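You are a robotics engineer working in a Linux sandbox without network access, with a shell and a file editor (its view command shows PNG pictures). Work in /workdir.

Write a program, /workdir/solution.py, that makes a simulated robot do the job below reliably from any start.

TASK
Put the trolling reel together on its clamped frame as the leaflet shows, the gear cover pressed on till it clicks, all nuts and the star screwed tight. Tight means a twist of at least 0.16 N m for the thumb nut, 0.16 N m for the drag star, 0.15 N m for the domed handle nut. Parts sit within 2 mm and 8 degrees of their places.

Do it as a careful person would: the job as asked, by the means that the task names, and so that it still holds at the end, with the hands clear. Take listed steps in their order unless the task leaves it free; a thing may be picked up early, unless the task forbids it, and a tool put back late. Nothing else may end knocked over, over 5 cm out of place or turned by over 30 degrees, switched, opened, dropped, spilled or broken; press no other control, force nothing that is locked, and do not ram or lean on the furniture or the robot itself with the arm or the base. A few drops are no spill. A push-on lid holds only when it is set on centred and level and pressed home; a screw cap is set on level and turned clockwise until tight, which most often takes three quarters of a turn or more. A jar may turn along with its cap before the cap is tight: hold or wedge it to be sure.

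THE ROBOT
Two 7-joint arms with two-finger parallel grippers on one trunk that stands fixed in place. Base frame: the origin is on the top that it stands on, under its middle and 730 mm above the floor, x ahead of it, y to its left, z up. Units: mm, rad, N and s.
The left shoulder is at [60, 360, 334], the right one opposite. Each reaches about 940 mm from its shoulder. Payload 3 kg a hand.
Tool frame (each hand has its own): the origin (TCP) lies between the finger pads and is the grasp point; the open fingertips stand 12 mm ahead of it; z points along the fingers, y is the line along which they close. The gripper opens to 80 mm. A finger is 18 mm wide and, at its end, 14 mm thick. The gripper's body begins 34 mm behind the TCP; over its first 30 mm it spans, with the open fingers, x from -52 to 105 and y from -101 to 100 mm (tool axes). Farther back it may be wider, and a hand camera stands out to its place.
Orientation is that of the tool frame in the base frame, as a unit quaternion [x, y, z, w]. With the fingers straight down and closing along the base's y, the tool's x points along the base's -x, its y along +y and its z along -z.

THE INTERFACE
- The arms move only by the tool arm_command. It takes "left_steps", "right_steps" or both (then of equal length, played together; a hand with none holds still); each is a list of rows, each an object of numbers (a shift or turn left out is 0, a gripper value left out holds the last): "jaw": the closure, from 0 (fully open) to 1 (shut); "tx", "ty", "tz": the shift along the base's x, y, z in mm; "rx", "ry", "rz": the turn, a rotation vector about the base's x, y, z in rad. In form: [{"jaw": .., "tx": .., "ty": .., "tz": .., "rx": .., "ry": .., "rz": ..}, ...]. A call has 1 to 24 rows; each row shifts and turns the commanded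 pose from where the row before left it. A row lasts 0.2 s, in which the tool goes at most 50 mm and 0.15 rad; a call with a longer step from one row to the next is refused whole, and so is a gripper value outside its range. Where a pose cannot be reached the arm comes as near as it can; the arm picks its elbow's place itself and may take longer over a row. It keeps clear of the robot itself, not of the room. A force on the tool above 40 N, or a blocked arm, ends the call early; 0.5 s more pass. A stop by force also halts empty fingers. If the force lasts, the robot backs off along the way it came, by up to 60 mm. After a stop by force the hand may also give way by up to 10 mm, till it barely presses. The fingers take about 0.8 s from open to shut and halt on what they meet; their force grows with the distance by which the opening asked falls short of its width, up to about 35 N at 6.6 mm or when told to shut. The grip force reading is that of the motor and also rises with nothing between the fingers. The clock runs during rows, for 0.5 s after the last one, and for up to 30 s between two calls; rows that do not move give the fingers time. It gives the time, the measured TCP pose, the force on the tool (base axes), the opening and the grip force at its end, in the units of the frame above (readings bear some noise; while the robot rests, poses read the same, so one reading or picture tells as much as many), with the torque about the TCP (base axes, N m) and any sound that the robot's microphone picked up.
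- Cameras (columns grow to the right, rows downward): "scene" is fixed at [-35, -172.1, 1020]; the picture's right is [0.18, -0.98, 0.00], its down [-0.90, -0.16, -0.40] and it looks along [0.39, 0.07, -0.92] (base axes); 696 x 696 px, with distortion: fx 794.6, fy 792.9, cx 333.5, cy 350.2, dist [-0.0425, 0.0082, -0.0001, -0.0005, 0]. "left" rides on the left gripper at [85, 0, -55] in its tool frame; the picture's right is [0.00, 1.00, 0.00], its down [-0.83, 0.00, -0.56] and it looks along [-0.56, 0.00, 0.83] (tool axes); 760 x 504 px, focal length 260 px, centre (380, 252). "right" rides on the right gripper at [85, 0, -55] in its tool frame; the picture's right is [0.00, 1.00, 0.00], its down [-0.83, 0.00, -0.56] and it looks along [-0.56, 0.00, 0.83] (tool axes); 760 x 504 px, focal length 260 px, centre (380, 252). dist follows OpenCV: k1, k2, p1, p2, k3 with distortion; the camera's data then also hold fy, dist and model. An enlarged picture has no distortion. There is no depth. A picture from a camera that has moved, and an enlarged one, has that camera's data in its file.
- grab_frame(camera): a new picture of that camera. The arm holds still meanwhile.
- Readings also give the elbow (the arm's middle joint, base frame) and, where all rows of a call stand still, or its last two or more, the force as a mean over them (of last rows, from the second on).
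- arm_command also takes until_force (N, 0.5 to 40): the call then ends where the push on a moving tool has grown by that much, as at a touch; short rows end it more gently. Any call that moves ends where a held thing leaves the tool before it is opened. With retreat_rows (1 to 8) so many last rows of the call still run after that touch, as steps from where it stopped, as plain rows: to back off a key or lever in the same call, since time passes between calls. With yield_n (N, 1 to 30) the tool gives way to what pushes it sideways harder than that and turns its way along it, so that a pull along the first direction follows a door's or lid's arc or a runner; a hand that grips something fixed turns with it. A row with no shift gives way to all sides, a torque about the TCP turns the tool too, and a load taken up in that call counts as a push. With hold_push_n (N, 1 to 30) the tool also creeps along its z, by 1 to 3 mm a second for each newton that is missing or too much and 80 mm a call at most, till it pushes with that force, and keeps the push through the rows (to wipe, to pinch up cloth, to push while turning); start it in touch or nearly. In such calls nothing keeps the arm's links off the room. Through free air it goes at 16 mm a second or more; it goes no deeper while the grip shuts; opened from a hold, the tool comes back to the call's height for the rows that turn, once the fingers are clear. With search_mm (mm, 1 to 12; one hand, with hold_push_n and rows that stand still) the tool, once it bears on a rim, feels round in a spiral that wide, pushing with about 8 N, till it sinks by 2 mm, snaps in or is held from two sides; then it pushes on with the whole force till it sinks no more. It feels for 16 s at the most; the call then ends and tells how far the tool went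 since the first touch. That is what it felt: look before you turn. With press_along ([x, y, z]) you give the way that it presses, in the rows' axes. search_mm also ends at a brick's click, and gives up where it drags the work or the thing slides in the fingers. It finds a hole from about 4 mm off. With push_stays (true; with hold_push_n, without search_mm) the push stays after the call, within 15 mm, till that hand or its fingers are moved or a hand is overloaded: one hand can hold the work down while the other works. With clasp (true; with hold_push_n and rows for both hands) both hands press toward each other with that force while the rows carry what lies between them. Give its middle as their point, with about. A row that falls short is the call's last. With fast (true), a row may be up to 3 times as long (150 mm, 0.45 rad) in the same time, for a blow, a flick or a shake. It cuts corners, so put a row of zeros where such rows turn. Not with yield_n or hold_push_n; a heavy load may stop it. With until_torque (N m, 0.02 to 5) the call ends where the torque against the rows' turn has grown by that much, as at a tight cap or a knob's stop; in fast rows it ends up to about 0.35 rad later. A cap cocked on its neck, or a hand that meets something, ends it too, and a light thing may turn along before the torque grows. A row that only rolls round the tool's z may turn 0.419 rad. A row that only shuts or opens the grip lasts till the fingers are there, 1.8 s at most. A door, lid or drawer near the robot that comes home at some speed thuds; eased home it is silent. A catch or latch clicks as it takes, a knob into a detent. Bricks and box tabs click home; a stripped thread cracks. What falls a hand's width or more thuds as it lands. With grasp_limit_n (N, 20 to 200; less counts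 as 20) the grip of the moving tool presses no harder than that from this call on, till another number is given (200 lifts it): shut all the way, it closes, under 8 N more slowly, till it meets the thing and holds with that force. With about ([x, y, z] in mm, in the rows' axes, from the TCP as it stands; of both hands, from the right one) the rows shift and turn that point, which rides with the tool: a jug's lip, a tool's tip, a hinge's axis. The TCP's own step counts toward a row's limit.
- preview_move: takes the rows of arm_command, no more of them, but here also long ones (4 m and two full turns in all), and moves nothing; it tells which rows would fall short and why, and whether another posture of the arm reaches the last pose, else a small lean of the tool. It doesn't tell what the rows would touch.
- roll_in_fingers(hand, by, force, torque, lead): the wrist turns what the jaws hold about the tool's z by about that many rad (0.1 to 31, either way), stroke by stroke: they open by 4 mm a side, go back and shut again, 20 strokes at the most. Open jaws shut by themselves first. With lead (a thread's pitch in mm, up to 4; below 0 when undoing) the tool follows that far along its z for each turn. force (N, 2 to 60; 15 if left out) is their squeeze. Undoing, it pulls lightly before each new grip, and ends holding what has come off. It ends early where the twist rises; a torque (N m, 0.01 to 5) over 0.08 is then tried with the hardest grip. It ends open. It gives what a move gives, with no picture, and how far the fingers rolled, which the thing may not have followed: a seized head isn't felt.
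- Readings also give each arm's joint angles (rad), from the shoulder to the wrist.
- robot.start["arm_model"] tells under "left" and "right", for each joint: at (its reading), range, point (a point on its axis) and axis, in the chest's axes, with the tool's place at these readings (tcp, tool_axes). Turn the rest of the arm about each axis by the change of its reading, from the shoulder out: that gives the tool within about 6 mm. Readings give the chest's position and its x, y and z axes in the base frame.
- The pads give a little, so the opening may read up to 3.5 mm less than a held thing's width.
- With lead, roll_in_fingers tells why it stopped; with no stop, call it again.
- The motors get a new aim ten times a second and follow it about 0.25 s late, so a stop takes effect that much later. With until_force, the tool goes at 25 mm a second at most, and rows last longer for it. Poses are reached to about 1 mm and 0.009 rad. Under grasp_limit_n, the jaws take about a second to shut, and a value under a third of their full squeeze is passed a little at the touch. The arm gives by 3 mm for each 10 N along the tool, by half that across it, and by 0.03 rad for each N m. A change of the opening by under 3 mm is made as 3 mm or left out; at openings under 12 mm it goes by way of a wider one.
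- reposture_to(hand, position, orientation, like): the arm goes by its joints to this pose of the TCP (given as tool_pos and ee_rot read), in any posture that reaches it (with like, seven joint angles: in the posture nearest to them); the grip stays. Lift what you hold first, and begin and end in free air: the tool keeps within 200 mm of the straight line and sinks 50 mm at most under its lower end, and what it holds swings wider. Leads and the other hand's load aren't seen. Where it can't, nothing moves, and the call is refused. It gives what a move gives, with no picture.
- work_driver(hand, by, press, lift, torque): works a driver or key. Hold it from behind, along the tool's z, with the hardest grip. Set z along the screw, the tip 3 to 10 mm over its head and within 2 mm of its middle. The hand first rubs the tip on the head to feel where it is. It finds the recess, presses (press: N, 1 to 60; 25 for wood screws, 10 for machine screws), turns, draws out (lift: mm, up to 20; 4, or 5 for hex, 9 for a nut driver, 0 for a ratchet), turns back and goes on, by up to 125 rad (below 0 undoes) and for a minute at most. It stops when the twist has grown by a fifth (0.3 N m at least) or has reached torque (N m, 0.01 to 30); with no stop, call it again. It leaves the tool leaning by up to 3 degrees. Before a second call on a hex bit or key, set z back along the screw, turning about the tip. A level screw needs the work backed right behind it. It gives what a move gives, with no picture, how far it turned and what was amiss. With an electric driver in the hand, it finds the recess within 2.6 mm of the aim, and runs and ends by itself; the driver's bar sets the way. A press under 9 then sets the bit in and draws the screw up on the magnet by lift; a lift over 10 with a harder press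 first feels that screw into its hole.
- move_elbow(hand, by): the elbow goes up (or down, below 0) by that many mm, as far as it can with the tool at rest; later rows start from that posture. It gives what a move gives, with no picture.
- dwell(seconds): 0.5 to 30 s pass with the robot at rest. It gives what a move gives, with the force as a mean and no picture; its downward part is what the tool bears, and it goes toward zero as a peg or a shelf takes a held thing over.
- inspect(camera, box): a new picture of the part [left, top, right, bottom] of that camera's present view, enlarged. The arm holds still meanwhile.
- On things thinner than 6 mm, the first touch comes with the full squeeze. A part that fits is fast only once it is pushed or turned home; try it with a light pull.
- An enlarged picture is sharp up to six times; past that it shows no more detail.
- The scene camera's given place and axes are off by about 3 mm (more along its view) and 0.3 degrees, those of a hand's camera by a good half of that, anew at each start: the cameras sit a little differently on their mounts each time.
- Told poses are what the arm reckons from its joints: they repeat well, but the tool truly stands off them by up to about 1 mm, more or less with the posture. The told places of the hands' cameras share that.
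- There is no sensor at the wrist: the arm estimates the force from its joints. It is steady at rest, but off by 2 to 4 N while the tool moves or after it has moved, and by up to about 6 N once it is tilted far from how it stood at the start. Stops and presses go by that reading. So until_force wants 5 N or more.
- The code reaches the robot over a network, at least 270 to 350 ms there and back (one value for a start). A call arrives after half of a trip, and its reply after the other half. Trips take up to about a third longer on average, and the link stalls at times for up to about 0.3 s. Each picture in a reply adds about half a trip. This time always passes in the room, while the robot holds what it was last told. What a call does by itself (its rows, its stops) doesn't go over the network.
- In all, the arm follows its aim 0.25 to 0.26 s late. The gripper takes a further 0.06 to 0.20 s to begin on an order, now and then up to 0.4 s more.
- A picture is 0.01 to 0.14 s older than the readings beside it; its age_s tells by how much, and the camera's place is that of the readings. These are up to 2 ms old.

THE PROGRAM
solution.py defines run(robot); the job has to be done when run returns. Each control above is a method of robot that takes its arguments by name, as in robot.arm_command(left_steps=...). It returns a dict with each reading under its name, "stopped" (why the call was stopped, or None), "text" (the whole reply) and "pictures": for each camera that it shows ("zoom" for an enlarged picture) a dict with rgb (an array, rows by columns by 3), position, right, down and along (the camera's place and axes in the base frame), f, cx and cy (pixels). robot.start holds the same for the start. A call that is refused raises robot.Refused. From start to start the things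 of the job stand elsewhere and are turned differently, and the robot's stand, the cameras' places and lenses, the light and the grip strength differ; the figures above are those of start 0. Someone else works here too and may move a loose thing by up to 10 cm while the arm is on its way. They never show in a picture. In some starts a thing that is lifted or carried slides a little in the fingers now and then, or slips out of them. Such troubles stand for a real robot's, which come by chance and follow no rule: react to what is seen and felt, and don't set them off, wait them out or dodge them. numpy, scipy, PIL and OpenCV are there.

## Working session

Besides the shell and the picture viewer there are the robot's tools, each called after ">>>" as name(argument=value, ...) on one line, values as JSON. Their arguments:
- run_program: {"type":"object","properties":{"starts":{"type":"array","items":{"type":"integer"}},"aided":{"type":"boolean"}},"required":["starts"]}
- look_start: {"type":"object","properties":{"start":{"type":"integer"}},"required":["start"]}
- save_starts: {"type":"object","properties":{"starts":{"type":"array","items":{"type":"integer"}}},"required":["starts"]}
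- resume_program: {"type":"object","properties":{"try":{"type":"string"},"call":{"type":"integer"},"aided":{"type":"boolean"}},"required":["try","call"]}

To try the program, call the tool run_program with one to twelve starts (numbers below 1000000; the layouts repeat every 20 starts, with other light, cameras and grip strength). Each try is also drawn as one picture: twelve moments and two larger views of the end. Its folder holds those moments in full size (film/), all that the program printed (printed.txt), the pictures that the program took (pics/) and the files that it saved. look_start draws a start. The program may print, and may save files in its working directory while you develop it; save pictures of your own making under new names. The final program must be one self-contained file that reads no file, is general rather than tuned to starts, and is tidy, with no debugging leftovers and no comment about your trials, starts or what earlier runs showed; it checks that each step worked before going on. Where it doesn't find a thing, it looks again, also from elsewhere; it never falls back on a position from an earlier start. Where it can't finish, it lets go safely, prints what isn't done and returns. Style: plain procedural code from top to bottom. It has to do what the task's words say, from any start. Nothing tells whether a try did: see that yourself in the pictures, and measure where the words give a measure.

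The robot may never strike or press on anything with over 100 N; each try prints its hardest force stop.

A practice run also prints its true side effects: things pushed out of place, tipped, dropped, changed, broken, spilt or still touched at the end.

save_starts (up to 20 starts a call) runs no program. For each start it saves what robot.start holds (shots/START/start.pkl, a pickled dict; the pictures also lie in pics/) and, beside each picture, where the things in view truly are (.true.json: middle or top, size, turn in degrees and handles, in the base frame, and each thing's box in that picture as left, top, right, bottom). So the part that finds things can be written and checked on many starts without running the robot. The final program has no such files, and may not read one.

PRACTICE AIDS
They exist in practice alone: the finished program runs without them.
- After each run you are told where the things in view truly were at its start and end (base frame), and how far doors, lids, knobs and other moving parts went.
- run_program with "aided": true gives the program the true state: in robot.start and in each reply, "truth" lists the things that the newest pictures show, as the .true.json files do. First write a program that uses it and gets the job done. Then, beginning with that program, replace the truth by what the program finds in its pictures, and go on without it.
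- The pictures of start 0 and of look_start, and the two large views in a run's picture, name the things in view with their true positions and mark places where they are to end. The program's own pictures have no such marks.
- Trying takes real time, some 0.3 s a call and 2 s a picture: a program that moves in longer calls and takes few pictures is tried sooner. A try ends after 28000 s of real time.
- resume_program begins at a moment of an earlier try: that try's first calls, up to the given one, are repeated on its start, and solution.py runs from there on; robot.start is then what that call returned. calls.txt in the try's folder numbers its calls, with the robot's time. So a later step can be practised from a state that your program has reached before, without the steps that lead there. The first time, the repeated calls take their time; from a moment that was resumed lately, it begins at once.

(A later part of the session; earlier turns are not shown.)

```bash
cd /workdir && cat dev/src/a_head.py dev/src/b_shapes.py dev/src/b_smap.py
```

```text
"""Puts the trolling reel together on its clamped frame, in the order of the leaflet.

Every part is found by laying the edges of its model over pictures from the hand's camera. A part that lies
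badly is first stood upright on a free spot. Each part is looked at again before it is gripped, while it is held
and after it is put on. Lengths are in mm, angles in rad, poses are 4 x 4 matrices in the base frame.
"""
from itertools import product
from types import SimpleNamespace

import cv2
import numpy as np
from scipy.spatial.transform import Rotation

job = SimpleNamespace()  # what is known so far: readings, the frame's pose, the parts and the obstacle maps
DEG = np.pi / 180


class Setback(Exception):
    """A step did not work out."""


# ---------------------------------------------------------------------------------------------------- poses

def shift(x=0.0, y=0.0, z=0.0):
    pose = np.eye(4)
    pose[:3, 3] = x, y, z
    return pose


def turn(x=0.0, y=0.0, z=0.0):
    """The pose of a turn by the rotation vector (x, y, z)."""
    pose = np.eye(4)
    pose[:3, :3] = cv2.Rodrigues(np.array([x, y, z], float))[0]
    return pose


def turned_about(point, vector):
    return shift(*point) @ turn(*vector) @ shift(*-np.asarray(point))


def placed(pose, points):
    return np.asarray(points, float) @ pose[:3, :3].T + pose[:3, 3]


def inverse(pose):
    return np.linalg.inv(pose)


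def difference(start, goal):
    """The shift and the rotation vector that lead from one pose to another."""
    return goal[:3, 3] - start[:3, 3], Rotation.from_matrix(goal[:3, :3] @ start[:3, :3].T).as_rotvec()


def yaw_of(pose):
    return np.arctan2(-pose[0, 1], pose[1, 1])


def norm(vectors):
    return np.linalg.norm(vectors, axis=-1)


def unit(vectors):
    return vectors / np.maximum(norm(vectors), 1e-9)[..., None]


def wrapped(angle, period=2 * np.pi):
    return (angle + period / 2) % period - period / 2


def grid(*axes):
    return np.stack(np.meshgrid(*axes, indexing="ij"), -1).reshape(-1, len(axes)).astype(float)


def downward(yaw, pitch=0.0):
    """The tool pointing down, pitched about its closing line. A pitch above zero lifts the camera's side."""
    return turn(z=yaw) @ turn(y=np.pi + pitch)



# ---------------------------------------------------------------------------------------------------- shapes

def circle(radius, x=0.0, y=0.0):
    angles = np.linspace(0, 2 * np.pi, 4 * int(np.clip(radius, 5, 20)), endpoint=False)
    return np.c_[x + radius * np.cos(angles), y + radius * np.sin(angles)]


def oblong(left, right, front, back):
    return np.array([[left, front], [right, front], [right, back], [left, back]], float)


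def repeated(corners, count):
    """An outline made of the same corners all the way round."""
    return np.vstack([np.dot(corners, turn(z=-2 * np.pi * step / count)[:2, :2]) for step in range(count)])


def hull(*outlines):
    return cv2.convexHull(np.vstack(outlines).astype(np.float32))[:, 0].astype(float)


def prism(low, high, *outlines, pose=np.eye(4)):
    """A block between two heights, with its edges and points on its skin. Outlines after the first are holes."""
    box = np.array([[*outlines[0].min(0), low], [*outlines[0].max(0), high]])
    mask = np.zeros((4 * np.ptp(box, axis=0)[:2] + 2).astype(int), np.uint8)
    cv2.fillPoly(mask, [np.rint(4 * (outline - box[0, :2]))[:, ::-1].astype(np.int32) for outline in outlines], 1)
    up, edges = np.array([0, 0, 1.0]), []  # a piece of edge is its middle, its run and the normals of its two faces
    spacing = np.clip(np.ptp(box, axis=0).max() / 16, 1.5, 4)
    for number, outline in enumerate(outlines):
        corners = np.c_[outline, np.zeros(len(outline))]
        sides = np.roll(corners, -1, 0) - corners
        normals = unit(np.cross(sides, up)) * (-1 if number else 1)
        for corner, side, normal, previous in zip(corners, sides, normals, np.roll(normals, 1, 0)):
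            for start, run, other in ((low, side, -up), (high, side, up), (low, (high - low) * up, previous)):
                count = max(1, round(norm(run) / spacing))
                edges += [[corner + start * up + (piece + 0.5) * run / count, run / count, normal, other] for piece in range(count)]
    edges = np.array(edges) @ pose[:3, :3].T
    edges[:, 0] += pose[:3, 3]
    faces = grid(*[np.arange(1, size, 8) for size in mask.shape]).astype(int)
    faces = faces[mask[tuple(faces.T)] > 0] / 4 + box[0, :2]
    skin = [edges[:, 0]] + [placed(pose, np.c_[faces, np.full(len(faces), z)]) for z in (low, high)]
    return SimpleNamespace(edges=edges, skin=np.vstack(skin), box=box, into=inverse(pose),
                           mask=cv2.erode(mask, np.ones((3, 3)), borderValue=0))


def thinned(points, spacing):
    return points[np.unique(np.rint(points / spacing), axis=0, return_index=True)[1]]


def solid(*prisms, dome=None):
    """A shape made of prisms. A dome is given by its radius and the heights of its rim and top; it has no creases."""
    edges = np.vstack([block.edges for block in prisms])
    if dome:
        radius, low, high = dome
        prisms += (prism(low, (low + high) / 2, circle(0.72 * radius)), prism(low, high, circle(1)))
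    skin = thinned(np.vstack([block.skin for block in prisms]), 1.5)
    middle = (skin.min(0) + skin.max(0)) / 2
    return SimpleNamespace(prisms=prisms, edges=edges, dome=dome, skin=skin, middle=middle, radius=norm(skin - middle).max())


def hidden(shape, points, eye):
    """Which of the points the shape hides from the eye, all in the shape's own frame."""
    covered = np.zeros(len(points), bool)
    for block in shape.prisms:
        starts = placed(block.into, points)
        rays = placed(block.into, eye) - starts + 1e-6
        reach = (block.box[:, None] + [[[0.2]], [[-0.2]]] - starts) / rays
        enter, leave = reach.min(0).max(1).clip(0), reach.max(0).min(1).clip(None, 1)
        hit = enter < leave
        if hit.any():
            inside = starts[hit, :2] + rays[hit, :2] * np.linspace(enter[hit], leave[hit], 9)[..., None]
            index = np.rint(4 * (inside - block.box[0, :2])).astype(int)
            covered[hit] |= block.mask[index[..., 0], index[..., 1]].any(0)
    return covered


def dome_outline(radius, low, high, eye):
    """The pieces of edge along which a dome stands out against what lies behind it."""
    ball = (radius ** 2 / (high - low) + high - low) / 2
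    middle, angles = np.array([0, 0, high - ball]), np.arange(0, 2 * np.pi, 1.5 / ball)[:, None]
    sight = unit(eye - middle)
    across = unit(np.cross(sight, [0, 0, 1]))
    normals = np.cos(angles) * across + np.sin(angles) * np.cross(sight, across)
    edges = np.stack([middle + ball * normals, 1.5 * np.cross(sight, normals), normals, normals], 1)
    return edges[edges[:, 0, 2] > low + 0.5]


def seen_edges(shape, eye):
    """The shape's creases and outlines that show from the eye."""
    points, _, first, second = shape.edges.transpose(1, 0, 2)
    facing = [((eye - points) * normal).sum(1) > 0 for normal in (first, second)]
    edges = shape.edges[np.where((first * second).sum(1) < 0.85, facing[0] | facing[1], facing[0] ^ facing[1])]
    edges = edges[~hidden(shape, edges[:, 0], eye)]
    return np.vstack([edges, dome_outline(*shape.dome, eye)]) if shape.dome else edges


# Each part has its origin under its hole and is turned as in the finished reel.
RODS = [(-51.0, 0.0), (8.86, 50.23), (8.86, -50.23)]
SHAFT = (30.0, 0.0)
BLADE = np.array([(15, 19), (34, 24), (34, 32), (15, 37), (-15, 37), (-34, 32), (-34, 24), (-15, 19)], float)
SIDEWAYS = turn(z=np.pi / 2) @ turn(x=np.pi / 2)
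SHAPES = {
    "stand": solid(prism(0, 22, oblong(-80, 80, -80, 80)), prism(22, 30, circle(57), circle(5.3))),
    "frame": solid(prism(29.9, 30, circle(55.8), circle(5.3)),
                   *[prism(30, 104.6, circle(2.5, *rod)) for rod in RODS],
                   *[prism(30, 37, circle(2, -51, y)) for y in (-11, 11)]),
    "foot": solid(prism(0, 56, oblong(-5.8, 5.8, -17, 17), circle(2.9), circle(2.4, 0, 11), circle(2.4, 0, -11)),
                  prism(20, 36, oblong(-13.3, -5.8, -12, 12)), prism(-16.3, -13.3, BLADE, pose=SIDEWAYS)),
    "pillar": solid(prism(0, 56, circle(6), circle(2.9))),
    "spool": solid(prism(0, 10, circle(5)), prism(10.5, 12, circle(43)), prism(12, 59, circle(38.5)),
                   prism(59, 61, circle(43)), prism(61, 63, circle(9)), prism(63, 91, circle(5))),
    "head plate": solid(prism(3, 5, circle(60)), prism(0, 8, circle(55.8), circle(5.3), *[circle(2.9, *rod) for rod in RODS]),
                        prism(8, 9.5, circle(9, *SHAFT)),
                        prism(9.5, 54, circle(5, *SHAFT)), prism(54, 70, circle(3.1, *SHAFT))),
    "thumb nut": solid(prism(0, 4.2, circle(7)), prism(4.2, 14, circle(10.7), circle(2.9))),
    "main gear": solid(prism(0, 10, circle(22), circle(5.3))),
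    "pinion": solid(prism(0, 14, circle(8.2), circle(5.3))),
    "black washer": solid(prism(0.4, 2.2, circle(18), circle(5.5))),
    "steel washer": solid(prism(0, 2.5, circle(16), circle(5.5))),
    "sleeve": solid(prism(0, 16, circle(8), circle(5.3))),
    "cover": solid(prism(0, 24, hull(circle(27.3), circle(14, -30)), circle(8.5))),
    "star": solid(prism(0, 10, repeated([(10.8, -6), (25.5, -3), (28, 0), (25.5, 3)], 6), circle(5.3))),
    "handle": solid(prism(0, 5, hull(circle(8, 0, 48), circle(8, 0, -48)), oblong(-3.4, 3.4, -3.4, 3.4)),
                    *[prism(9, 26.5, circle(8.7, 0, y)) for y in (-48, 48)]),
    "domed nut": solid(prism(-0.1, 0, circle(3.1)), prism(0, 13.5, circle(10.7)), dome=(10, 13.5, 17.5)),
}
COUNTS = {"pillar": 2, "thumb nut": 3}
TEETH = {  # the number of teeth and the toothed face
    "main gear": (42, solid(prism(9.9, 10, repeated([(21, -0.9), (22.7, -0.45), (22.7, 0.45), (21, 0.9)], 42), circle(5.3)))),
    "pinion": (14, solid(prism(13.9, 14, repeated([(7.2, -0.95), (9, -0.5), (9, 0.5), (7.2, 0.95)], 14), circle(5.3)))),
}
# Parts shaped like drums: the radius, the heights of both ends and whether the side is ribbed.
DRUMS = {"thumb nut": (10.7, 4.2, 14, True), "main gear": (21.5, 0, 10, True), "pinion": (8, 0, 14, True),
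         "sleeve": (8, 0, 16, False), "domed nut": (10.7, 0, 13.5, True)}
# The turn about its own axis after which a part looks the same again, and the turns that lay it on its side.
PERIODS = {"stand": 90, "foot": 360, "head plate": 360, "cover": 360, "star": 60, "handle": 180}
LYING = {"foot": (90, -90), "handle": (90,), "pillar": (90,), "thumb nut": (90,), "pinion": (90,), "sleeve": (90,),
         "domed nut": (90,)}
TALL = ("foot", "pillar")
REVERSIBLE = ("foot", "pillar", "pinion", "sleeve", "main gear", "black washer", "steel washer", "star")  # alike at both ends
# How each part looks: from and to which warmth (red against blue), and from and to which brightness.
BRASS, BLACK, PALE = (0.5, 1, 0, 256), (-1, 0.35, 0, 70), (-1, 0.35, 75, 256)
TINTS = {"stand": (0.15, 1, 0, 256), "thumb nut": BRASS, "main gear": BRASS, "star": BRASS, "head plate": BRASS, "cover": BLACK, "black washer": BLACK,
         "steel washer": PALE, "sleeve": PALE, "domed nut": (-1, 0.45, 0, 256), "pinion": (-1, 0.45, 0, 256),
         "handle": (-1, 0.45, 0, 110), "foot": (-1, 0.5, 0, 190), "pillar": (-1, 0.6, 0, 256), "spool": (-1, 1, 0, 256)}
DARK_SPOTS = {"foot": [(0, y, 55) for y in (-11, 0, 11)], "pillar": [(0, 0, 55)], "thumb nut": [(0, 0, 13), (0, 0, 1)],
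              "pinion": [(0, 0, 12), (0, 0, 2)], "handle": [(0, -48, 18), (0, 48, 18)], "domed nut": [(0, 0, 1)]}


# ---------------------------------------------------------------------------------------------------- the workplace

MAP_CORNER, MAP_CELL, MAP_SHAPE = np.array([-300, -1200]), 2.0, (650, 1200)
# The furniture round the frame, in the frame's axes: left, right, front, back and height of each block.
FURNITURE = [(-140, 175, 95, 220, 8), (-140, 175, -360, -95, 8), (-140, 175, 295, 900, 8),  # boards
             (-130, 150, 318, 900, 40), (-10, 900, -900, -405, 180),  # the neighbour's things and the bench
             (-80, 80, -80, 80, 22), (-121, -89, -140, -131, 16), (-121, -89, -209, -200, 16)]  # frame's base, ribs
# Round fixtures: place, radius and height of the spool's stand, the pegs with their collars and the frame's clamps.
PEGS = [(110, -305, 20, 20), (145, 155, 3, 20), (75, 125, 3, 20), (75, 190, 3, 20),
        *[(-10, y, *size) for y in (-235, -322) for size in ((4, 26), (8.5, 14))],
        *[(10, y, *size) for y in (125, 190) for size in ((4, 28), (8.5, 17))],
        *[(x * out, y * out, *size) for x in (-1, 1) for y in (-1, 1) for out, *size in ((44, 9.5, 34), (54, 9.5, 34), (50, 6.5, 40))]]
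LEAFLETS = [(-276, 150), (440, 900)]  # each leans away from its foot, between two sides
LEAFLET_FOOT, LEAFLET_SLOPE, LEAFLET_TOP = 184, 1.73, 275


def cells(points):
    index = np.rint((points[..., :2] - MAP_CORNER) / MAP_CELL).astype(int)
    return index[..., 0].clip(0, MAP_SHAPE[0] - 1), index[..., 1].clip(0, MAP_SHAPE[1] - 1)


def widened(heights, margin):
    size = 2 * round(margin / MAP_CELL) + 1
    return cv2.dilate(heights, cv2.getStructuringElement(cv2.MORPH_ELLIPSE, (size, size)))


def map_spots():
    return (MAP_CORNER + MAP_CELL * grid(*map(np.arange, MAP_SHAPE))).reshape(*MAP_SHAPE, 2)


def robot_map():
    """The height of the robot's own post, mast and feet, and of the scene camera where that stands low."""
    spots, camera = map_spots(), job.robot.start["pictures"]["scene"]["position"]
    x, y = spots[..., 0], np.abs(spots[..., 1])
    column = np.hypot(x - 60, y - 360)
    return np.select([(x < -10) & (y < 30), (norm(spots - camera[:2]) < 100) & (camera[2] < 750), column < 74,
                      (column < 96) | ((x < 50) & (np.abs(y - 360) < 98)), (norm(spots) < 35) | ((np.abs(x) < 72) & (y < 27)),
                      norm(spots) < 52], [900, 900, 420, 130, 108, 52]).astype(np.float32)


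def fixture_map(pegs):
    """The height of all that stands fixed: the robot and the furniture round the frame."""
    x, y = np.moveaxis((map_spots() - job.frame[:2, 3]) @ job.frame[:2, :2], 2, 0)
    blocks = [(height, (x > left) & (x < right) & (y > front) & (y < back)) for left, right, front, back, height in FURNITURE]
    blocks += [(height, np.hypot(x - peg_x, y - peg_y) < radius) for peg_x, peg_y, radius, height in pegs]
    blocks += [(np.minimum((x - LEAFLET_FOOT) * LEAFLET_SLOPE, LEAFLET_TOP), (y > front) & (y < back)) for front, back in LEAFLETS]
    heights = robot_map()
    for height, where in blocks:
        np.maximum(heights, height * where, out=heights, casting="unsafe")
    return heights
```

```bash
cd /workdir && cat dev/src/e_plan.py dev/src/f_look.py
```

```text
# ---------------------------------------------------------------------------------------------------- planning

YAWS = np.arange(0, 360, 15)
ENDS, SIDES = np.array([90, 270]), np.array([0, 180])  # turns of the tool that close it along a part's x, or along its y
# Ways to hold each part: turns of the tool, the place between the pads, the fingertips' height over the part's bottom.
# A part is put on the reel in the first of its ways; the others serve to get it out of a tight place.
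GRIPS = {"foot": [(np.r_[ENDS, SIDES], (0, 0), 40)], "pillar": [(YAWS, (0, 0), 39)], "spool": [(YAWS, (0, 0), 68)],
         "head plate": [(YAWS, SHAFT, 35)], "thumb nut": [(YAWS, (0, 0), 2.5)], "main gear": [(YAWS, (0, 0), -4)],
         "pinion": [(YAWS, (0, 0), 2.5)], "black washer": [(YAWS, (0, 0), -5)], "steel washer": [(YAWS, (0, 0), -4)],
         "sleeve": [(YAWS, (0, 0), 3)], "star": [(YAWS[::4], (0, 0), -3)], "domed nut": [(YAWS, (0, 0), 2.5)],
         "cover": [(np.r_[SIDES, SIDES + 12, SIDES - 12], (0, 0), 15),
                   (np.r_[SIDES + 24, SIDES - 24], (0, 0), 11), (np.r_[ENDS, ENDS + 15, ENDS - 15], (-8.3, 0), 11)],
         "handle": [(ENDS, (0, 0), 0.5), *[(YAWS, (0, y), 10) for y in (-48, 48)]]}
PITCHES = (0, 10, -10, 20, -20, 30, -30, 38, -38, 45, -45, 48, 52, -52, 58)
SIDE_PITCHES = (75, -75, 90, -90, 105, -105, -125, -132, 160, -160, 180)  # for parts that lie or are upside down
LOOSE_GRIPS = ((0, 0), (4, 0), (8, 0), (0, 12), (0, 24))  # rolls and drags to fall back on, in a tight place
ROUND = ("pillar", "spool", "thumb nut", "main gear", "pinion", "black washer", "steel washer", "sleeve", "star", "domed nut")
TWIST, SIXTH = 0.17, 60 * DEG  # the torque in N m that counts as tight, and the turn from one arm of the star to the next
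LEAST_PITCH, MOST_LEAN = -18, 24  # at a lower pitch the camera meets the table; a part set down with more lean may fall over


def leaflet_steps():
    """The leaflet's steps, in order.

    Each has its part's seat, the depth by which the part is let down on to it and how far it may be left to slide by
    itself. A threaded part also has its thread's lead and the height that it is then screwed down by.
    """
    steps = [("foot", RODS[0], 30, 75, 0), *[("pillar", rod, 30, 75, 10) for rod in RODS[1:]], ("spool", (0, 0), 21, 76, 0),
             ("head plate", (0, 0), 86, 27, 0), *[("thumb nut", rod, 99, 6, 0, 0.8, 5) for rod in RODS],
             ("main gear", SHAFT, 96, 60, 24), ("pinion", (0, 0), 94, 19, 14), ("black washer", SHAFT, 106, 50, 18),
             ("steel washer", SHAFT, 109, 47, 15), ("sleeve", SHAFT, 112, 44, 9), ("cover", SHAFT, 95.5, 61, 4),
             ("star", SHAFT, 134, 22, 0, 1.0, 6), ("handle", SHAFT, 142.5, 14, 0), ("domed nut", SHAFT, 152, 4, 0, 1.0, 6)]
    return [SimpleNamespace(kind=kind, seat=job.frame @ shift(*place, height), depth=depth, drop=drop, thread=thread, part=None)
            for kind, place, height, depth, drop, *thread in steps]


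def grip_pose(place, tips, yaw, pitch):
    """The tool's pose on a part. From above, the fingers' lowest corner is at the height of the tips."""
    if abs(pitch) > 60 * DEG:
        return shift(*place, tips + 7) @ downward(yaw, pitch) @ shift(z=-8)
    depth = 12 - 7 * np.cos(pitch) ** 4  # where the part's axis crosses the middle of the pads
    return (shift(*place, tips + (12 - depth) * np.cos(pitch) + 9 * abs(np.sin(pitch))) @ downward(yaw, pitch)
            @ shift(z=-depth))


def pinched(kind, grip):
    """The part's width between the pads, or 0 if they miss it or if the hand would touch it elsewhere."""
    points = placed(inverse(grip), SHAPES[kind].skin)
    near = (np.abs(points - [0, 0, 1.75]) < [9, 42, 9.75]).all(1)
    if near.sum() < 8 or abs(points[near, 1].max() + points[near, 1].min()) > 3:
        return 0
    width = np.ptp(points[near, 1])
    boxes = np.vstack([finger_boxes(width + 2), np.add(HAND_BOXES, [[-3], [3]])])
    return 0 if ((points[:, None] > boxes[:, 0]) & (points[:, None] < boxes[:, 1])).all(2).any() else width


def grips_on(part, roll=0, drag=0):
    """The grips that suit the part as it lies, each with the tool's pose over it.

    The standing foot may also be taken askew; it then turns as the fingers shut. With a roll, one end of the hand is
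    raised and the part tips with it. With a drag the tool stands that far aside, and one finger draws the part over.
    """
    shape, top, ways = SHAPES[part.kind], body(part)[:, 2].max(), []
    ground = np.where(job.heights < middle_of(part)[2], job.heights, job.ground)
    ends = [part.pose] + [part.pose @ turned_about(shape.middle * [0, 0, 1], (np.pi, 0, 0))] * (part.kind in REVERSIBLE)
    standing = max(end[2, 2] for end in ends) > 0.7
    skews = (0, 15, -15, 28, -28, 38, -38) if standing and part.kind == "foot" else [0]
    for lying, skew, (number, (yaws, place, height)) in product(ends, skews, enumerate(GRIPS[part.kind])):
        for yaw, pitch in product(ENDS if skew else yaws, PITCHES + (() if standing else SIDE_PITCHES)):
            grip, end = grip_pose(place, height, yaw * DEG, pitch * DEG), lying @ turn(z=skew * DEG)
            line = (end @ grip)[:3, 1] * [1, 1, 0]
            end = shift(*drag * line) @ turned_about(placed(end, shape.middle), roll * DEG * np.cross(line, [0, 0, 1])) @ end
            if (end @ grip)[2, 2] > -0.45 or abs((end @ grip)[2, 1]) > 0.3 or not 0 < (width := pinched(part.kind, grip)) < 74 - 2 * abs(drag):
                continue
            tips = grid([-9, 0, 9], np.outer([-1, 1], width / 2 + np.array([0, 7, 14, 20])).ravel(), [12])
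            rise = max(0.0, 0.7 - headroom(ground, (end @ grip)[None], tips)[0])
            pose = shift(z=rise) @ end @ grip
            if rise == 0 or abs(pinched(part.kind, inverse(end) @ pose) - width) < 2:
                over = shift(z=max(24, top + 12 - placed(pose, tips)[:, 2].min())) @ pose
                ways.append(SimpleNamespace(end=end, grip=inverse(end) @ pose, over=over, width=width, yaw=yaw, pitch=pitch,
                                            span=2 * round(width / 2 + abs(skew) / 4 + abs(drag)), rise=rise,
                                            final=number == 0 and abs(pitch) <= 52 and not roll,
                                            cost=10 * np.arccos(min(-pose[2, 2], 1)) + 10 * abs(pose[2, 1]) + (rise + abs(skew) + abs(drag)) / 3))
    return ways


def picks(ways):
    """Those of the grips that the working hand can get to, each with its opening and cost; the cheapest first."""
    found = []
    for span, play_room in product({way.span for way in ways}, (14, 7)):
        alike, opening = [way for way in ways if way.span == span], min(span + play_room, 80)
        poses = np.array([np.linspace(way.end @ way.grip, way.over, 3) for way in alike])
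        joints, grade = graded(poses, (min(way.width for way in alike), opening))
        costs = effort(poses[:, 2], joints[:, 2]) + 10 / grade.min(1).clip(1, 8) + (14 - play_room) / 5
        found += [SimpleNamespace(**{**vars(way), "hand": job.hand, "opening": opening, "cost": way.cost + cost})
                  for way, cost, margins, angles in zip(alike, costs, grade, joints) if margins.min() and np.ptp(angles[:, 6]) < 1]
    return sorted(found, key=lambda way: way.cost)


def puts(seats, depth, drop, grip, width):
    """The ways to let a part down on to one of the seats, the cheapest first. Each tells how far short to let go."""
    shorts = np.unique(np.linspace(0, drop, 4))
    poses = np.array([[shift(z=rise) @ seat @ grip for rise in (*shorts, (drop + depth) / 2, depth + 10)] for seat in seats])
    joints, grade = graded(poses, (width, width + 7))
    ways = []
    for seat, angles, margins, cost in zip(seats, joints, grade, effort(poses[:, -1], joints[:, -1])):
        ways += [SimpleNamespace(seat=seat, short=short, cost=cost + 10 / min(margins[number:].min(), 8) + short / 5)
                 for number, short in enumerate(shorts) if margins[number:].min() and np.ptp(angles[number:, 6]) < 1]
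    return sorted(ways, key=lambda way: way.cost)


def reel_puts(step, grip, width):
    turns = YAWS if step.kind in ROUND else SIDES if step.kind == "handle" else [0]
    return puts([step.seat @ turn(z=yaw * DEG) for yaw in turns], step.depth, step.drop, grip, width)


def by_hands(function, *given):
    """The ways that the function finds for either hand, the cheapest first. A change of hands costs extra."""
    working, ways = job.hand, []
    for job.hand in HANDS:
        ways += [SimpleNamespace(**{**vars(way), "hand": job.hand, "cost": way.cost + 0.5 * (job.hand != working)})
                 for way in function(*given)]
    job.hand = working
    return sorted(ways, key=lambda way: way.cost)


def direct_picks(grips, step):
    """The picks from which the working hand can go on to put the part on the reel, with the cost of both."""
    found, put_costs = [], {}
    for way in picks([way for way in grips if way.final]):
        if found and way.cost > min(other.cost for other in found) - 1:
            break
        key = (way.pitch, 0 if step.kind in ROUND else way.yaw)
        if key not in put_costs:
            put_costs[key] = [put.cost for put in reel_puts(step, way.grip, way.width)[:1]]
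        found += [SimpleNamespace(**{**vars(way), "cost": way.cost + cost + abs(way.pitch) / 20, "spot": None}) for cost in put_costs[key]]
    return found


def free_spots(kind, near):
    """Level places with room for a part of this kind, apart from each other and from hard places; open ones near the point first."""
    size = int(SHAPES[kind].radius + 8) // 2 * 2 + 1
    level = cv2.dilate(job.maps[2], np.ones((size, size))) == cv2.erode(job.ground, np.ones((size, size)))
    rooms = [np.minimum(MAP_CELL * cv2.distanceTransform(np.uint8(job.maps[2] < top), cv2.DIST_L2, 3), 130) for top in (12, 32)]
    spots = placed(job.frame, grid(np.arange(-200, 171, 10), np.arange(-330, 291, 10), [0]))
    spots[:, 2] = job.ground[cells(spots)]
    reach = norm(spots[:, :2] - shoulder(job.hand)[:2])
    costs = (norm(spots - near) / 150 - sum(rooms)[cells(spots)] / 40 + (np.abs(reach - 550) - 200).clip(0) / 20
             + (165 - norm(spots - job.frame[:3, 3])).clip(0) / 8)
    found = []
    for spot in spots[np.argsort(costs)]:
        if (level[cells(spot)] and spot[2] < 10 and all(norm(spot - other) > 70 for other in found)
                and all(norm(spot - other) > 170 for other in job.hard_places)):
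            found.append(spot)
    return found


def tipping(pitch, rest):
    """How far to turn a part about the closing line to set it down upright (0), on its side (90) or upside down (180).

    The part is held at the pitch. In a steep grip it is set down leaning, and rights itself. None if that is too much.
    """
    tip = min((rest, -rest), key=lambda tip: abs(wrapped(pitch + tip - 20, 360)))
    held = wrapped(pitch + tip, 360)
    return tip + np.clip(LEAST_PITCH - held, 0, MOST_LEAN) if -52 <= held <= 58 else None


def aside_puts(kind, spot, grip, width, tip):
    """The ways to set a part down on a spot, turned by the tip about the closing line. Tall parts are stood straight."""
    shape = SHAPES[kind]
    pose = turn(*(0 if kind in TALL and abs(tip) < 45 else tip * DEG) * grip[:3, 1]) @ shift(*-shape.middle)
    pose[2, 3] -= placed(pose, shape.skin)[:, 2].min()
    return puts([shift(*spot) @ turn(z=yaw * DEG) @ pose for yaw in YAWS], 25, 0, grip, width)


def at_rest(kind, pose):
    """The pose that a part takes when it is let go in this one."""
    shape, axis = SHAPES[kind], pose[:3, 2]
    righted = unit(axis * ([0, 0, 1] if abs(axis[2]) > 0.7 else [1, 1, 0]))
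    level = turned_about(placed(pose, shape.middle), unit(np.cross(axis, righted)) * np.arccos(min(axis @ righted, 1))) @ pose
    return shift(z=placed(pose, shape.skin)[:, 2].min() - placed(level, shape.skin)[:, 2].min()) @ level


def aside_picks(grips, part, step, rest):
    """The best pick to set the part down in that rest, at a spot from which it can go on to the reel or to a better rest."""
    ways = picks([way for way in grips if tipping(way.pitch, rest) is not None])
    ways = sorted({(way.pitch, way.final): way for way in reversed(ways)}.values(), key=lambda way: way.cost)
    found = []
    for number, spot in enumerate(free_spots(part.kind, part.pose[:3, 3])[:8] if ways else ()):
        options = [(way, aside_puts(part.kind, spot, way.grip, way.width, tipping(way.pitch, rest))) for way in ways[:3]]
        for way, put in [(way, put) for way, some in options for put in some[:1 if part.kind in ROUND and not rest else 12:3]][:5]:
            later = grips_on(SimpleNamespace(kind=part.kind, pose=at_rest(part.kind, put.seat)))
            onward = (by_hands(picks, [grip for grip in later if tipping(grip.pitch, rest - 90) is not None]) if rest
                      else by_hands(direct_picks, later, step))
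            found += [SimpleNamespace(**{**vars(way), "cost": way.cost + put.cost + then.cost, "spot": put.seat}) for then in onward[:1]]
            if onward and onward[0].cost < 10 + 3 * number:
                return found
    return found


def plan_for(part, step, aside):
    """The best way to take the part: for the reel if that can be done, or else to set it down elsewhere, as upright as may be."""
    update_maps(without=part)
    ways = []
    offsets = (0, 5, -5) if part.kind in ROUND and part.kind != "star" else [0]  # finer turns of the tool, where needed
    for (roll, drag), offset in product(LOOSE_GRIPS[:1 if part.kind in TALL else None], offsets):
        if any(way.cost < 36 for way in ways):
            break
        turned = SimpleNamespace(kind=part.kind, pose=part.pose @ turn(z=offset * DEG))
        grips = grips_on(turned, roll, drag) + (grips_on(turned, -roll, -drag) if roll or drag else [])
        found = [] if aside else by_hands(direct_picks, grips, step)
        for rest in (0, 90, 180)[:1 + round(np.arccos(np.clip(max([way.end[2, 2] for way in grips], default=1), -1, 1)) / (90 * DEG))]:
            if not found or not rest and found[0].cost > 24:
                found += by_hands(aside_picks, grips, part, step, rest)
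        ways += found
    update_maps()
    return min(ways, key=lambda way: way.cost, default=None)


def shut_in(part):
    """Whether the part will be much harder to take than now, or in few ways only, once the reel has grown up to its step."""
    before = job.steps[:max(number for number, step in enumerate(job.steps) if step.kind == part.kind)]
    grips, parts, reel, costs = grips_on(part), job.parts, job.reel, []
    later = [other for other in parts if other.kind == part.kind or all(step.kind != other.kind for step in before)]
    for job.parts, job.reel in ((later, [SimpleNamespace(kind=step.kind, pose=step.seat) for step in before]), (parts, reel)):
        update_maps(without=part)
        costs.append([way.cost for way in by_hands(picks, grips)] + [99])
    return len(costs[0]) < 10 or costs[0][0] > costs[1][0] + 4


def screw_grip(step, height, yaw, pitch):
    """The tool's pose for screwing the step's part, which stands at this height.

    The fingertips keep clear of the handle under the domed nut, and an upright hand passes over the shaft beside a thumb nut.
    """
    _, place, tips = GRIPS[step.kind][0]
    lowest = step.seat[2, 3] + (3.5 if step.kind == "thumb nut" and not pitch else -1 if step.kind == "domed nut" else -10)
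    return shift(*step.seat[:2, 3]) @ grip_pose(place, max(height + tips, lowest), yaw, pitch)


def strokes(step, opening):
    """The clear strokes for screwing the step's part: pitch, first yaw and sweep. The cheapest come first."""
    pose, spacing = step.part.pose, 60 if step.kind == "star" else 5  # the fingers go between the star's arms
    yaws, found = yaw_of(pose) + np.arange(0, 360, 5) * DEG, []
    for pitch in np.array([0, 10, -10, 15, -15, 20, -20, 25, -25, 30, -30]) * DEG:
        poses = np.array([[screw_grip(step, step.seat[2, 3] + rise, yaw, pitch) for rise in (-step.thread[1], 0, 20)] for yaw in yaws])
        joints, grade = graded(poses, opening)
        costs = effort(poses[:, 2], joints[:, 2]) / 2 + 20 * abs(pitch)
        for margin, first in product((4, 2), range(0, len(yaws), spacing // 5)):
            clear = (grade.min(1) >= margin) & (np.abs(joints[:, 0, 6] - np.roll(joints[:, 0, 6], 1)) < 1)
            sweep = 5 * (np.argmin(np.r_[clear[first - np.arange(61)], False]) - 1) // spacing * spacing
            if sweep >= 15:
                found.append(SimpleNamespace(pitch=pitch, yaw=yaws[first], sweep=sweep * DEG, cost=costs[first] + 400 / sweep + 24 / margin))
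    return sorted(found, key=lambda stroke: stroke.cost)


# ---------------------------------------------------------------------------------------------------- looking

ON_TABLE = (1e-3, 1e-5, 1e-5)  # the spread of height and lean for what stands flat on the table
SMALL = ("thumb nut", "pinion", "sleeve", "domed nut")  # these may be mistaken for each other from afar


def picture(point, radius):
    """An enlarged picture of the point's surroundings from the working hand."""
    lens = job.robot.start["pictures"][job.hand]
    size, local = np.array(lens["rgb"].shape[1::-1]), placed(inverse(tool() @ CAMERA), point)
    half = np.clip(lens["f"] * radius * norm(local) / local[2] ** 2 / size[1], 1 / 12, 1 / 2) * size
    middle = (lens["f"] * local[:2] / local[2] + [lens["cx"], lens["cy"]]).clip(half, size - half)
    reply = call("inspect", camera=job.hand, box=np.r_[middle - half, middle + half].astype(int).tolist())
    view = view_of(reply["pictures"]["zoom"], job.hand)
    fingers = [prism(low[2], high[2], oblong(low[0], high[0], low[1], high[1])) for low, high in finger_boxes(reading("grip_width"))]
    view.blockers = [(solid(*fingers), tool())]
    return view


def look(point, radius, distance, slant=0.0, unlike=()):
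    """Takes the hand's camera to a clear place, about that far from the point and at that slant, and takes a picture.

    Unlike lists views whose lines of sight are to be avoided.
    """
    poses, costs = [], []
    for yaw, pitch, ray, farther in product(YAWS[::2], (0, 15, 30, 45, -15), (5, 20, 35), (1, 1.4)):
        pose = downward(yaw * DEG, pitch * DEG)
        way = pose[:3, :3] @ [np.sin(ray * DEG), 0, -np.cos(ray * DEG)]
        poses.append(shift(*(point + farther * distance * way - pose[:3, :3] @ CAMERA[:3, 3])) @ pose)
        cut_off = max(np.arctan(radius / distance / farther) - (ray + 10) * DEG, 0)
        costs.append(abs(np.arccos(way[2].clip(0, 1)) - slant) * 6 + abs(pitch) / 45 + ray / 70 + 4 * (farther - 1) + 6 * cut_off)
    poses = np.array(poses)
    eyes = (poses @ CAMERA)[:, :3, 3]
    costs += 5 * ~in_sight(point, eyes, job.maps[2])
    for view in unlike:
        costs += 15 * (0.55 - norm(unit(eyes - point) - unit(eye_of(view)[:3, 3] - point))).clip(0)
    travel_to_best(poses, costs, 80)
    return picture(point, radius)


def two_looks(point, radius, slant, unlike=()):
    first = look(point, radius, 110 + 0.75 * radius, slant, unlike)
    return [first, look(point, radius, 110 + 0.75 * radius, 40 * DEG, [first, *unlike])]


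def find_frame():
    """Finds the frame roughly by its square base, from high above."""
    job.fixed = robot_map()
    job.unseen = LEAFLET_TOP + 15
    update_maps()
    for hand in HANDS[::-1]:
        job.hand = hand
        park()
    for hand, places in (("right", (-400, -100)), ("left", (400, 100)), ("right", (-550, -250, 50))):
        use(hand)
        views = [look(np.array([340.0, y, 0]), 300, 500 - 40 * (len(job.failures) % 3)) for y in places]
        job.ground = job.heights = np.zeros(MAP_SHAPE, np.float32)
        found = candidates(["stand"], views, np.array([100, min(places) - 250]), np.array([600, max(places) + 250]), count=5)
        poses = [shift(*part.pose[:2, 3]) @ turn(z=wrapped(yaw_of(part.pose), np.pi / 2)) for part in found]
        poses = [fit(SHAPES["stand"], pose, views, [8, 8, *ON_TABLE, 0.1], (10, 5, 2.5)) for pose in poses]
        scores = [agreement(SHAPES["stand"], pose, views, 1.3) for pose in poses]
        if max(scores, default=0) > 0.5:
            return poses[np.argmax(scores)]
    raise Setback("the frame was not found")


def calibrate():
    """Looks at the frame from all sides, to learn how the working hand's camera sits. Gives the frame's pose and the views."""
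    side, foot, views = 1 if job.hand == "right" else -1, shoulder(job.hand) * [1, 1, 0], []
    away = job.frame[:3, 3] - foot
    for height, yaw in ((240, 0), (240, 150), (140, 150), (140, 60), (140, -30)):
        choices = grid(np.arange(-140, 141, 20), (0, 30, 60), (0, 20, -20, 40, -40))
        poses = [shift(*(foot + away + out * unit(away) + [ahead, 0, height]))
                 @ downward(np.arctan2(away[1], away[0]) + side * (yaw + more) * DEG) for out, ahead, more in choices]
        travel_to_best(np.array(poses), np.abs(choices) @ [0.05, 0.05, 0.1], 80)
        views.append(picture(placed(job.frame, [0, 0, 60]), 75))
    fits = []
    for offset in sorted(grid(*[(0, 3, -3)] * 3), key=norm):
        job.mounts[job.hand] = shift(*offset)
        pose = fit(SHAPES["frame"], job.frame, views, [10, 10, *ON_TABLE, 0.05], (12, 6))
        for reaches in ((6, 4), (4, 3, 1.5), (1.5, 0.8, 0.6)):
            pose = fit(SHAPES["frame"], pose, views, [5, 5, *ON_TABLE, 0.05], reaches, mount=True)
        fits.append((agreement(SHAPES["frame"], pose, views, 0.5), pose, job.mounts[job.hand]))
        if fits[-1][0] > 0.82:
            break
    score, pose, job.mounts[job.hand] = max(fits, key=lambda tried: tried[0])
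    if score < 0.55:
        raise Setback("the frame does not look as it should")
    return pose, views


def set_frame(pose):
    job.frame = pose
    job.ground, job.fixed = fixture_map([]), fixture_map(PEGS)
    update_maps()


def survey(views=()):
    """Looks over the whole workplace, each time from other places, and lists the loose parts anew."""
    use(nearest_hand(job.frame[:3, 3]))
    job.surveys += 1
    aside = 40 * (job.surveys > 1) * np.array([np.cos(2.4 * job.surveys), np.sin(2.4 * job.surveys), 0])
    views = list(views)
    for row, x in enumerate((-230, -40, 150)):
        views += [look(placed(job.frame, [x, y, 0]) + aside, 170, 330) for y in (-250, 0, 250)[::(-1) ** row]]
    kinds = [kind for kind in GRIPS if sum(part.kind == kind for part in job.reel) < COUNTS.get(kind, 1)]
    job.parts, job.unseen, job.stale = [], 0, False
    update_maps()
    found = candidates(kinds, views, job.frame[:2, 3] - [330, 380], job.frame[:2, 3] + [290, 340], 0, 5, job.dropped)
    job.parts = chosen([part for part in doubted(found) if part.score > 0.1], job.reel)[len(job.reel):]
    update_maps()


def doubts(part):
    """How often a part of this kind was looked for in vain at this place."""
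    return sum(part.kind == kind and norm(middle_of(part) - place) < 15 for kind, place in job.mistakes)


def doubted(found):
    for part in found:
        part.score /= 2 ** doubts(part)
    return found


def hunt(kind, point):
    """Looks round the point for a part that may lie any way and on top of anything, and lists it. Tells whether it was there."""
    use(nearest_hand(job.frame[:3, 3]) if norm(point - shoulder(job.hand)) > 700 else job.hand)
    update_maps()
    point = np.r_[point[:2], job.heights[cells(point)]]
    views = [look(point, 110, 210)]
    for _ in range(2):
        views.append(look(point, 110, 210, 30 * DEG, views))
    highest = min(widened(job.heights, 60)[cells(point)], 160)
    found = [part for base in range(0, int(highest) + 5, 32) for part in candidates([kind], views, point[:2] - 100, point[:2] + 100, base, 3, [kind])]
    found = [part for part in doubted(found) if part.score > 0.25]
    if found:
        alike = [part for part in job.parts if part.kind == kind] + [max(found, key=lambda part: part.score)]
        wanted = sum(step.kind == kind and not step.part for step in job.steps)
        job.parts = [part for part in job.parts if part.kind != kind] + sorted(alike, key=lambda part: -part.score)[:wanted]
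        update_maps()
    return bool(found)


def examine(part):
    """Looks at a loose part from close by and corrects its pose. Gives the views."""
    views = two_looks(middle_of(part), SHAPES[part.kind].radius + 15, 0)
    update_maps(without=part)
    found = pinned_down(part.kind, views, part, 20)
    rivals = (pinned_down(kind, views, part, 8) for kind in SMALL if part.kind in SMALL and kind != part.kind)
    if found.score < (0.42 if doubts(part) > 1 else 0.5) or found.score < SURE and any(rival.score > found.score + 0.05 for rival in rivals):
        job.mistakes.append((part.kind, middle_of(part)))
        job.stale = True
        raise Setback(f"the {part.kind} is not where it was seen")
    part.pose = shift(z=min(sunk(body(found)), 2.5)) @ found.pose
    update_maps()
    return views


def seen_on_reel(step, views, rises):
    """The pose of the step's part that fits the views best, about one of the rises over its seat, and how well it fits."""
    others = [(SHAPES[part.kind], part.pose) for part in job.reel if part is not step.part]
    pose, yaws = step.part.pose, np.arange(0, 60, 12) * DEG if step.kind == "star" else [0]
    seeds = [pose] + [shift(z=step.seat[2, 3] + rise - pose[2, 3]) @ pose @ turn(z=yaw) for rise, yaw in product(rises, yaws)]
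    fits = [refined(step.kind, seed, views, [0.5, 0.5, 1.5, 0.01, 0.01, 0.1], (2, 1, 0.6), others) for seed in seeds]
    return max(fits, key=lambda pair: pair[1] * (1.15 if abs(pair[0][2, 3] - pose[2, 3]) < 1 else 1))
```

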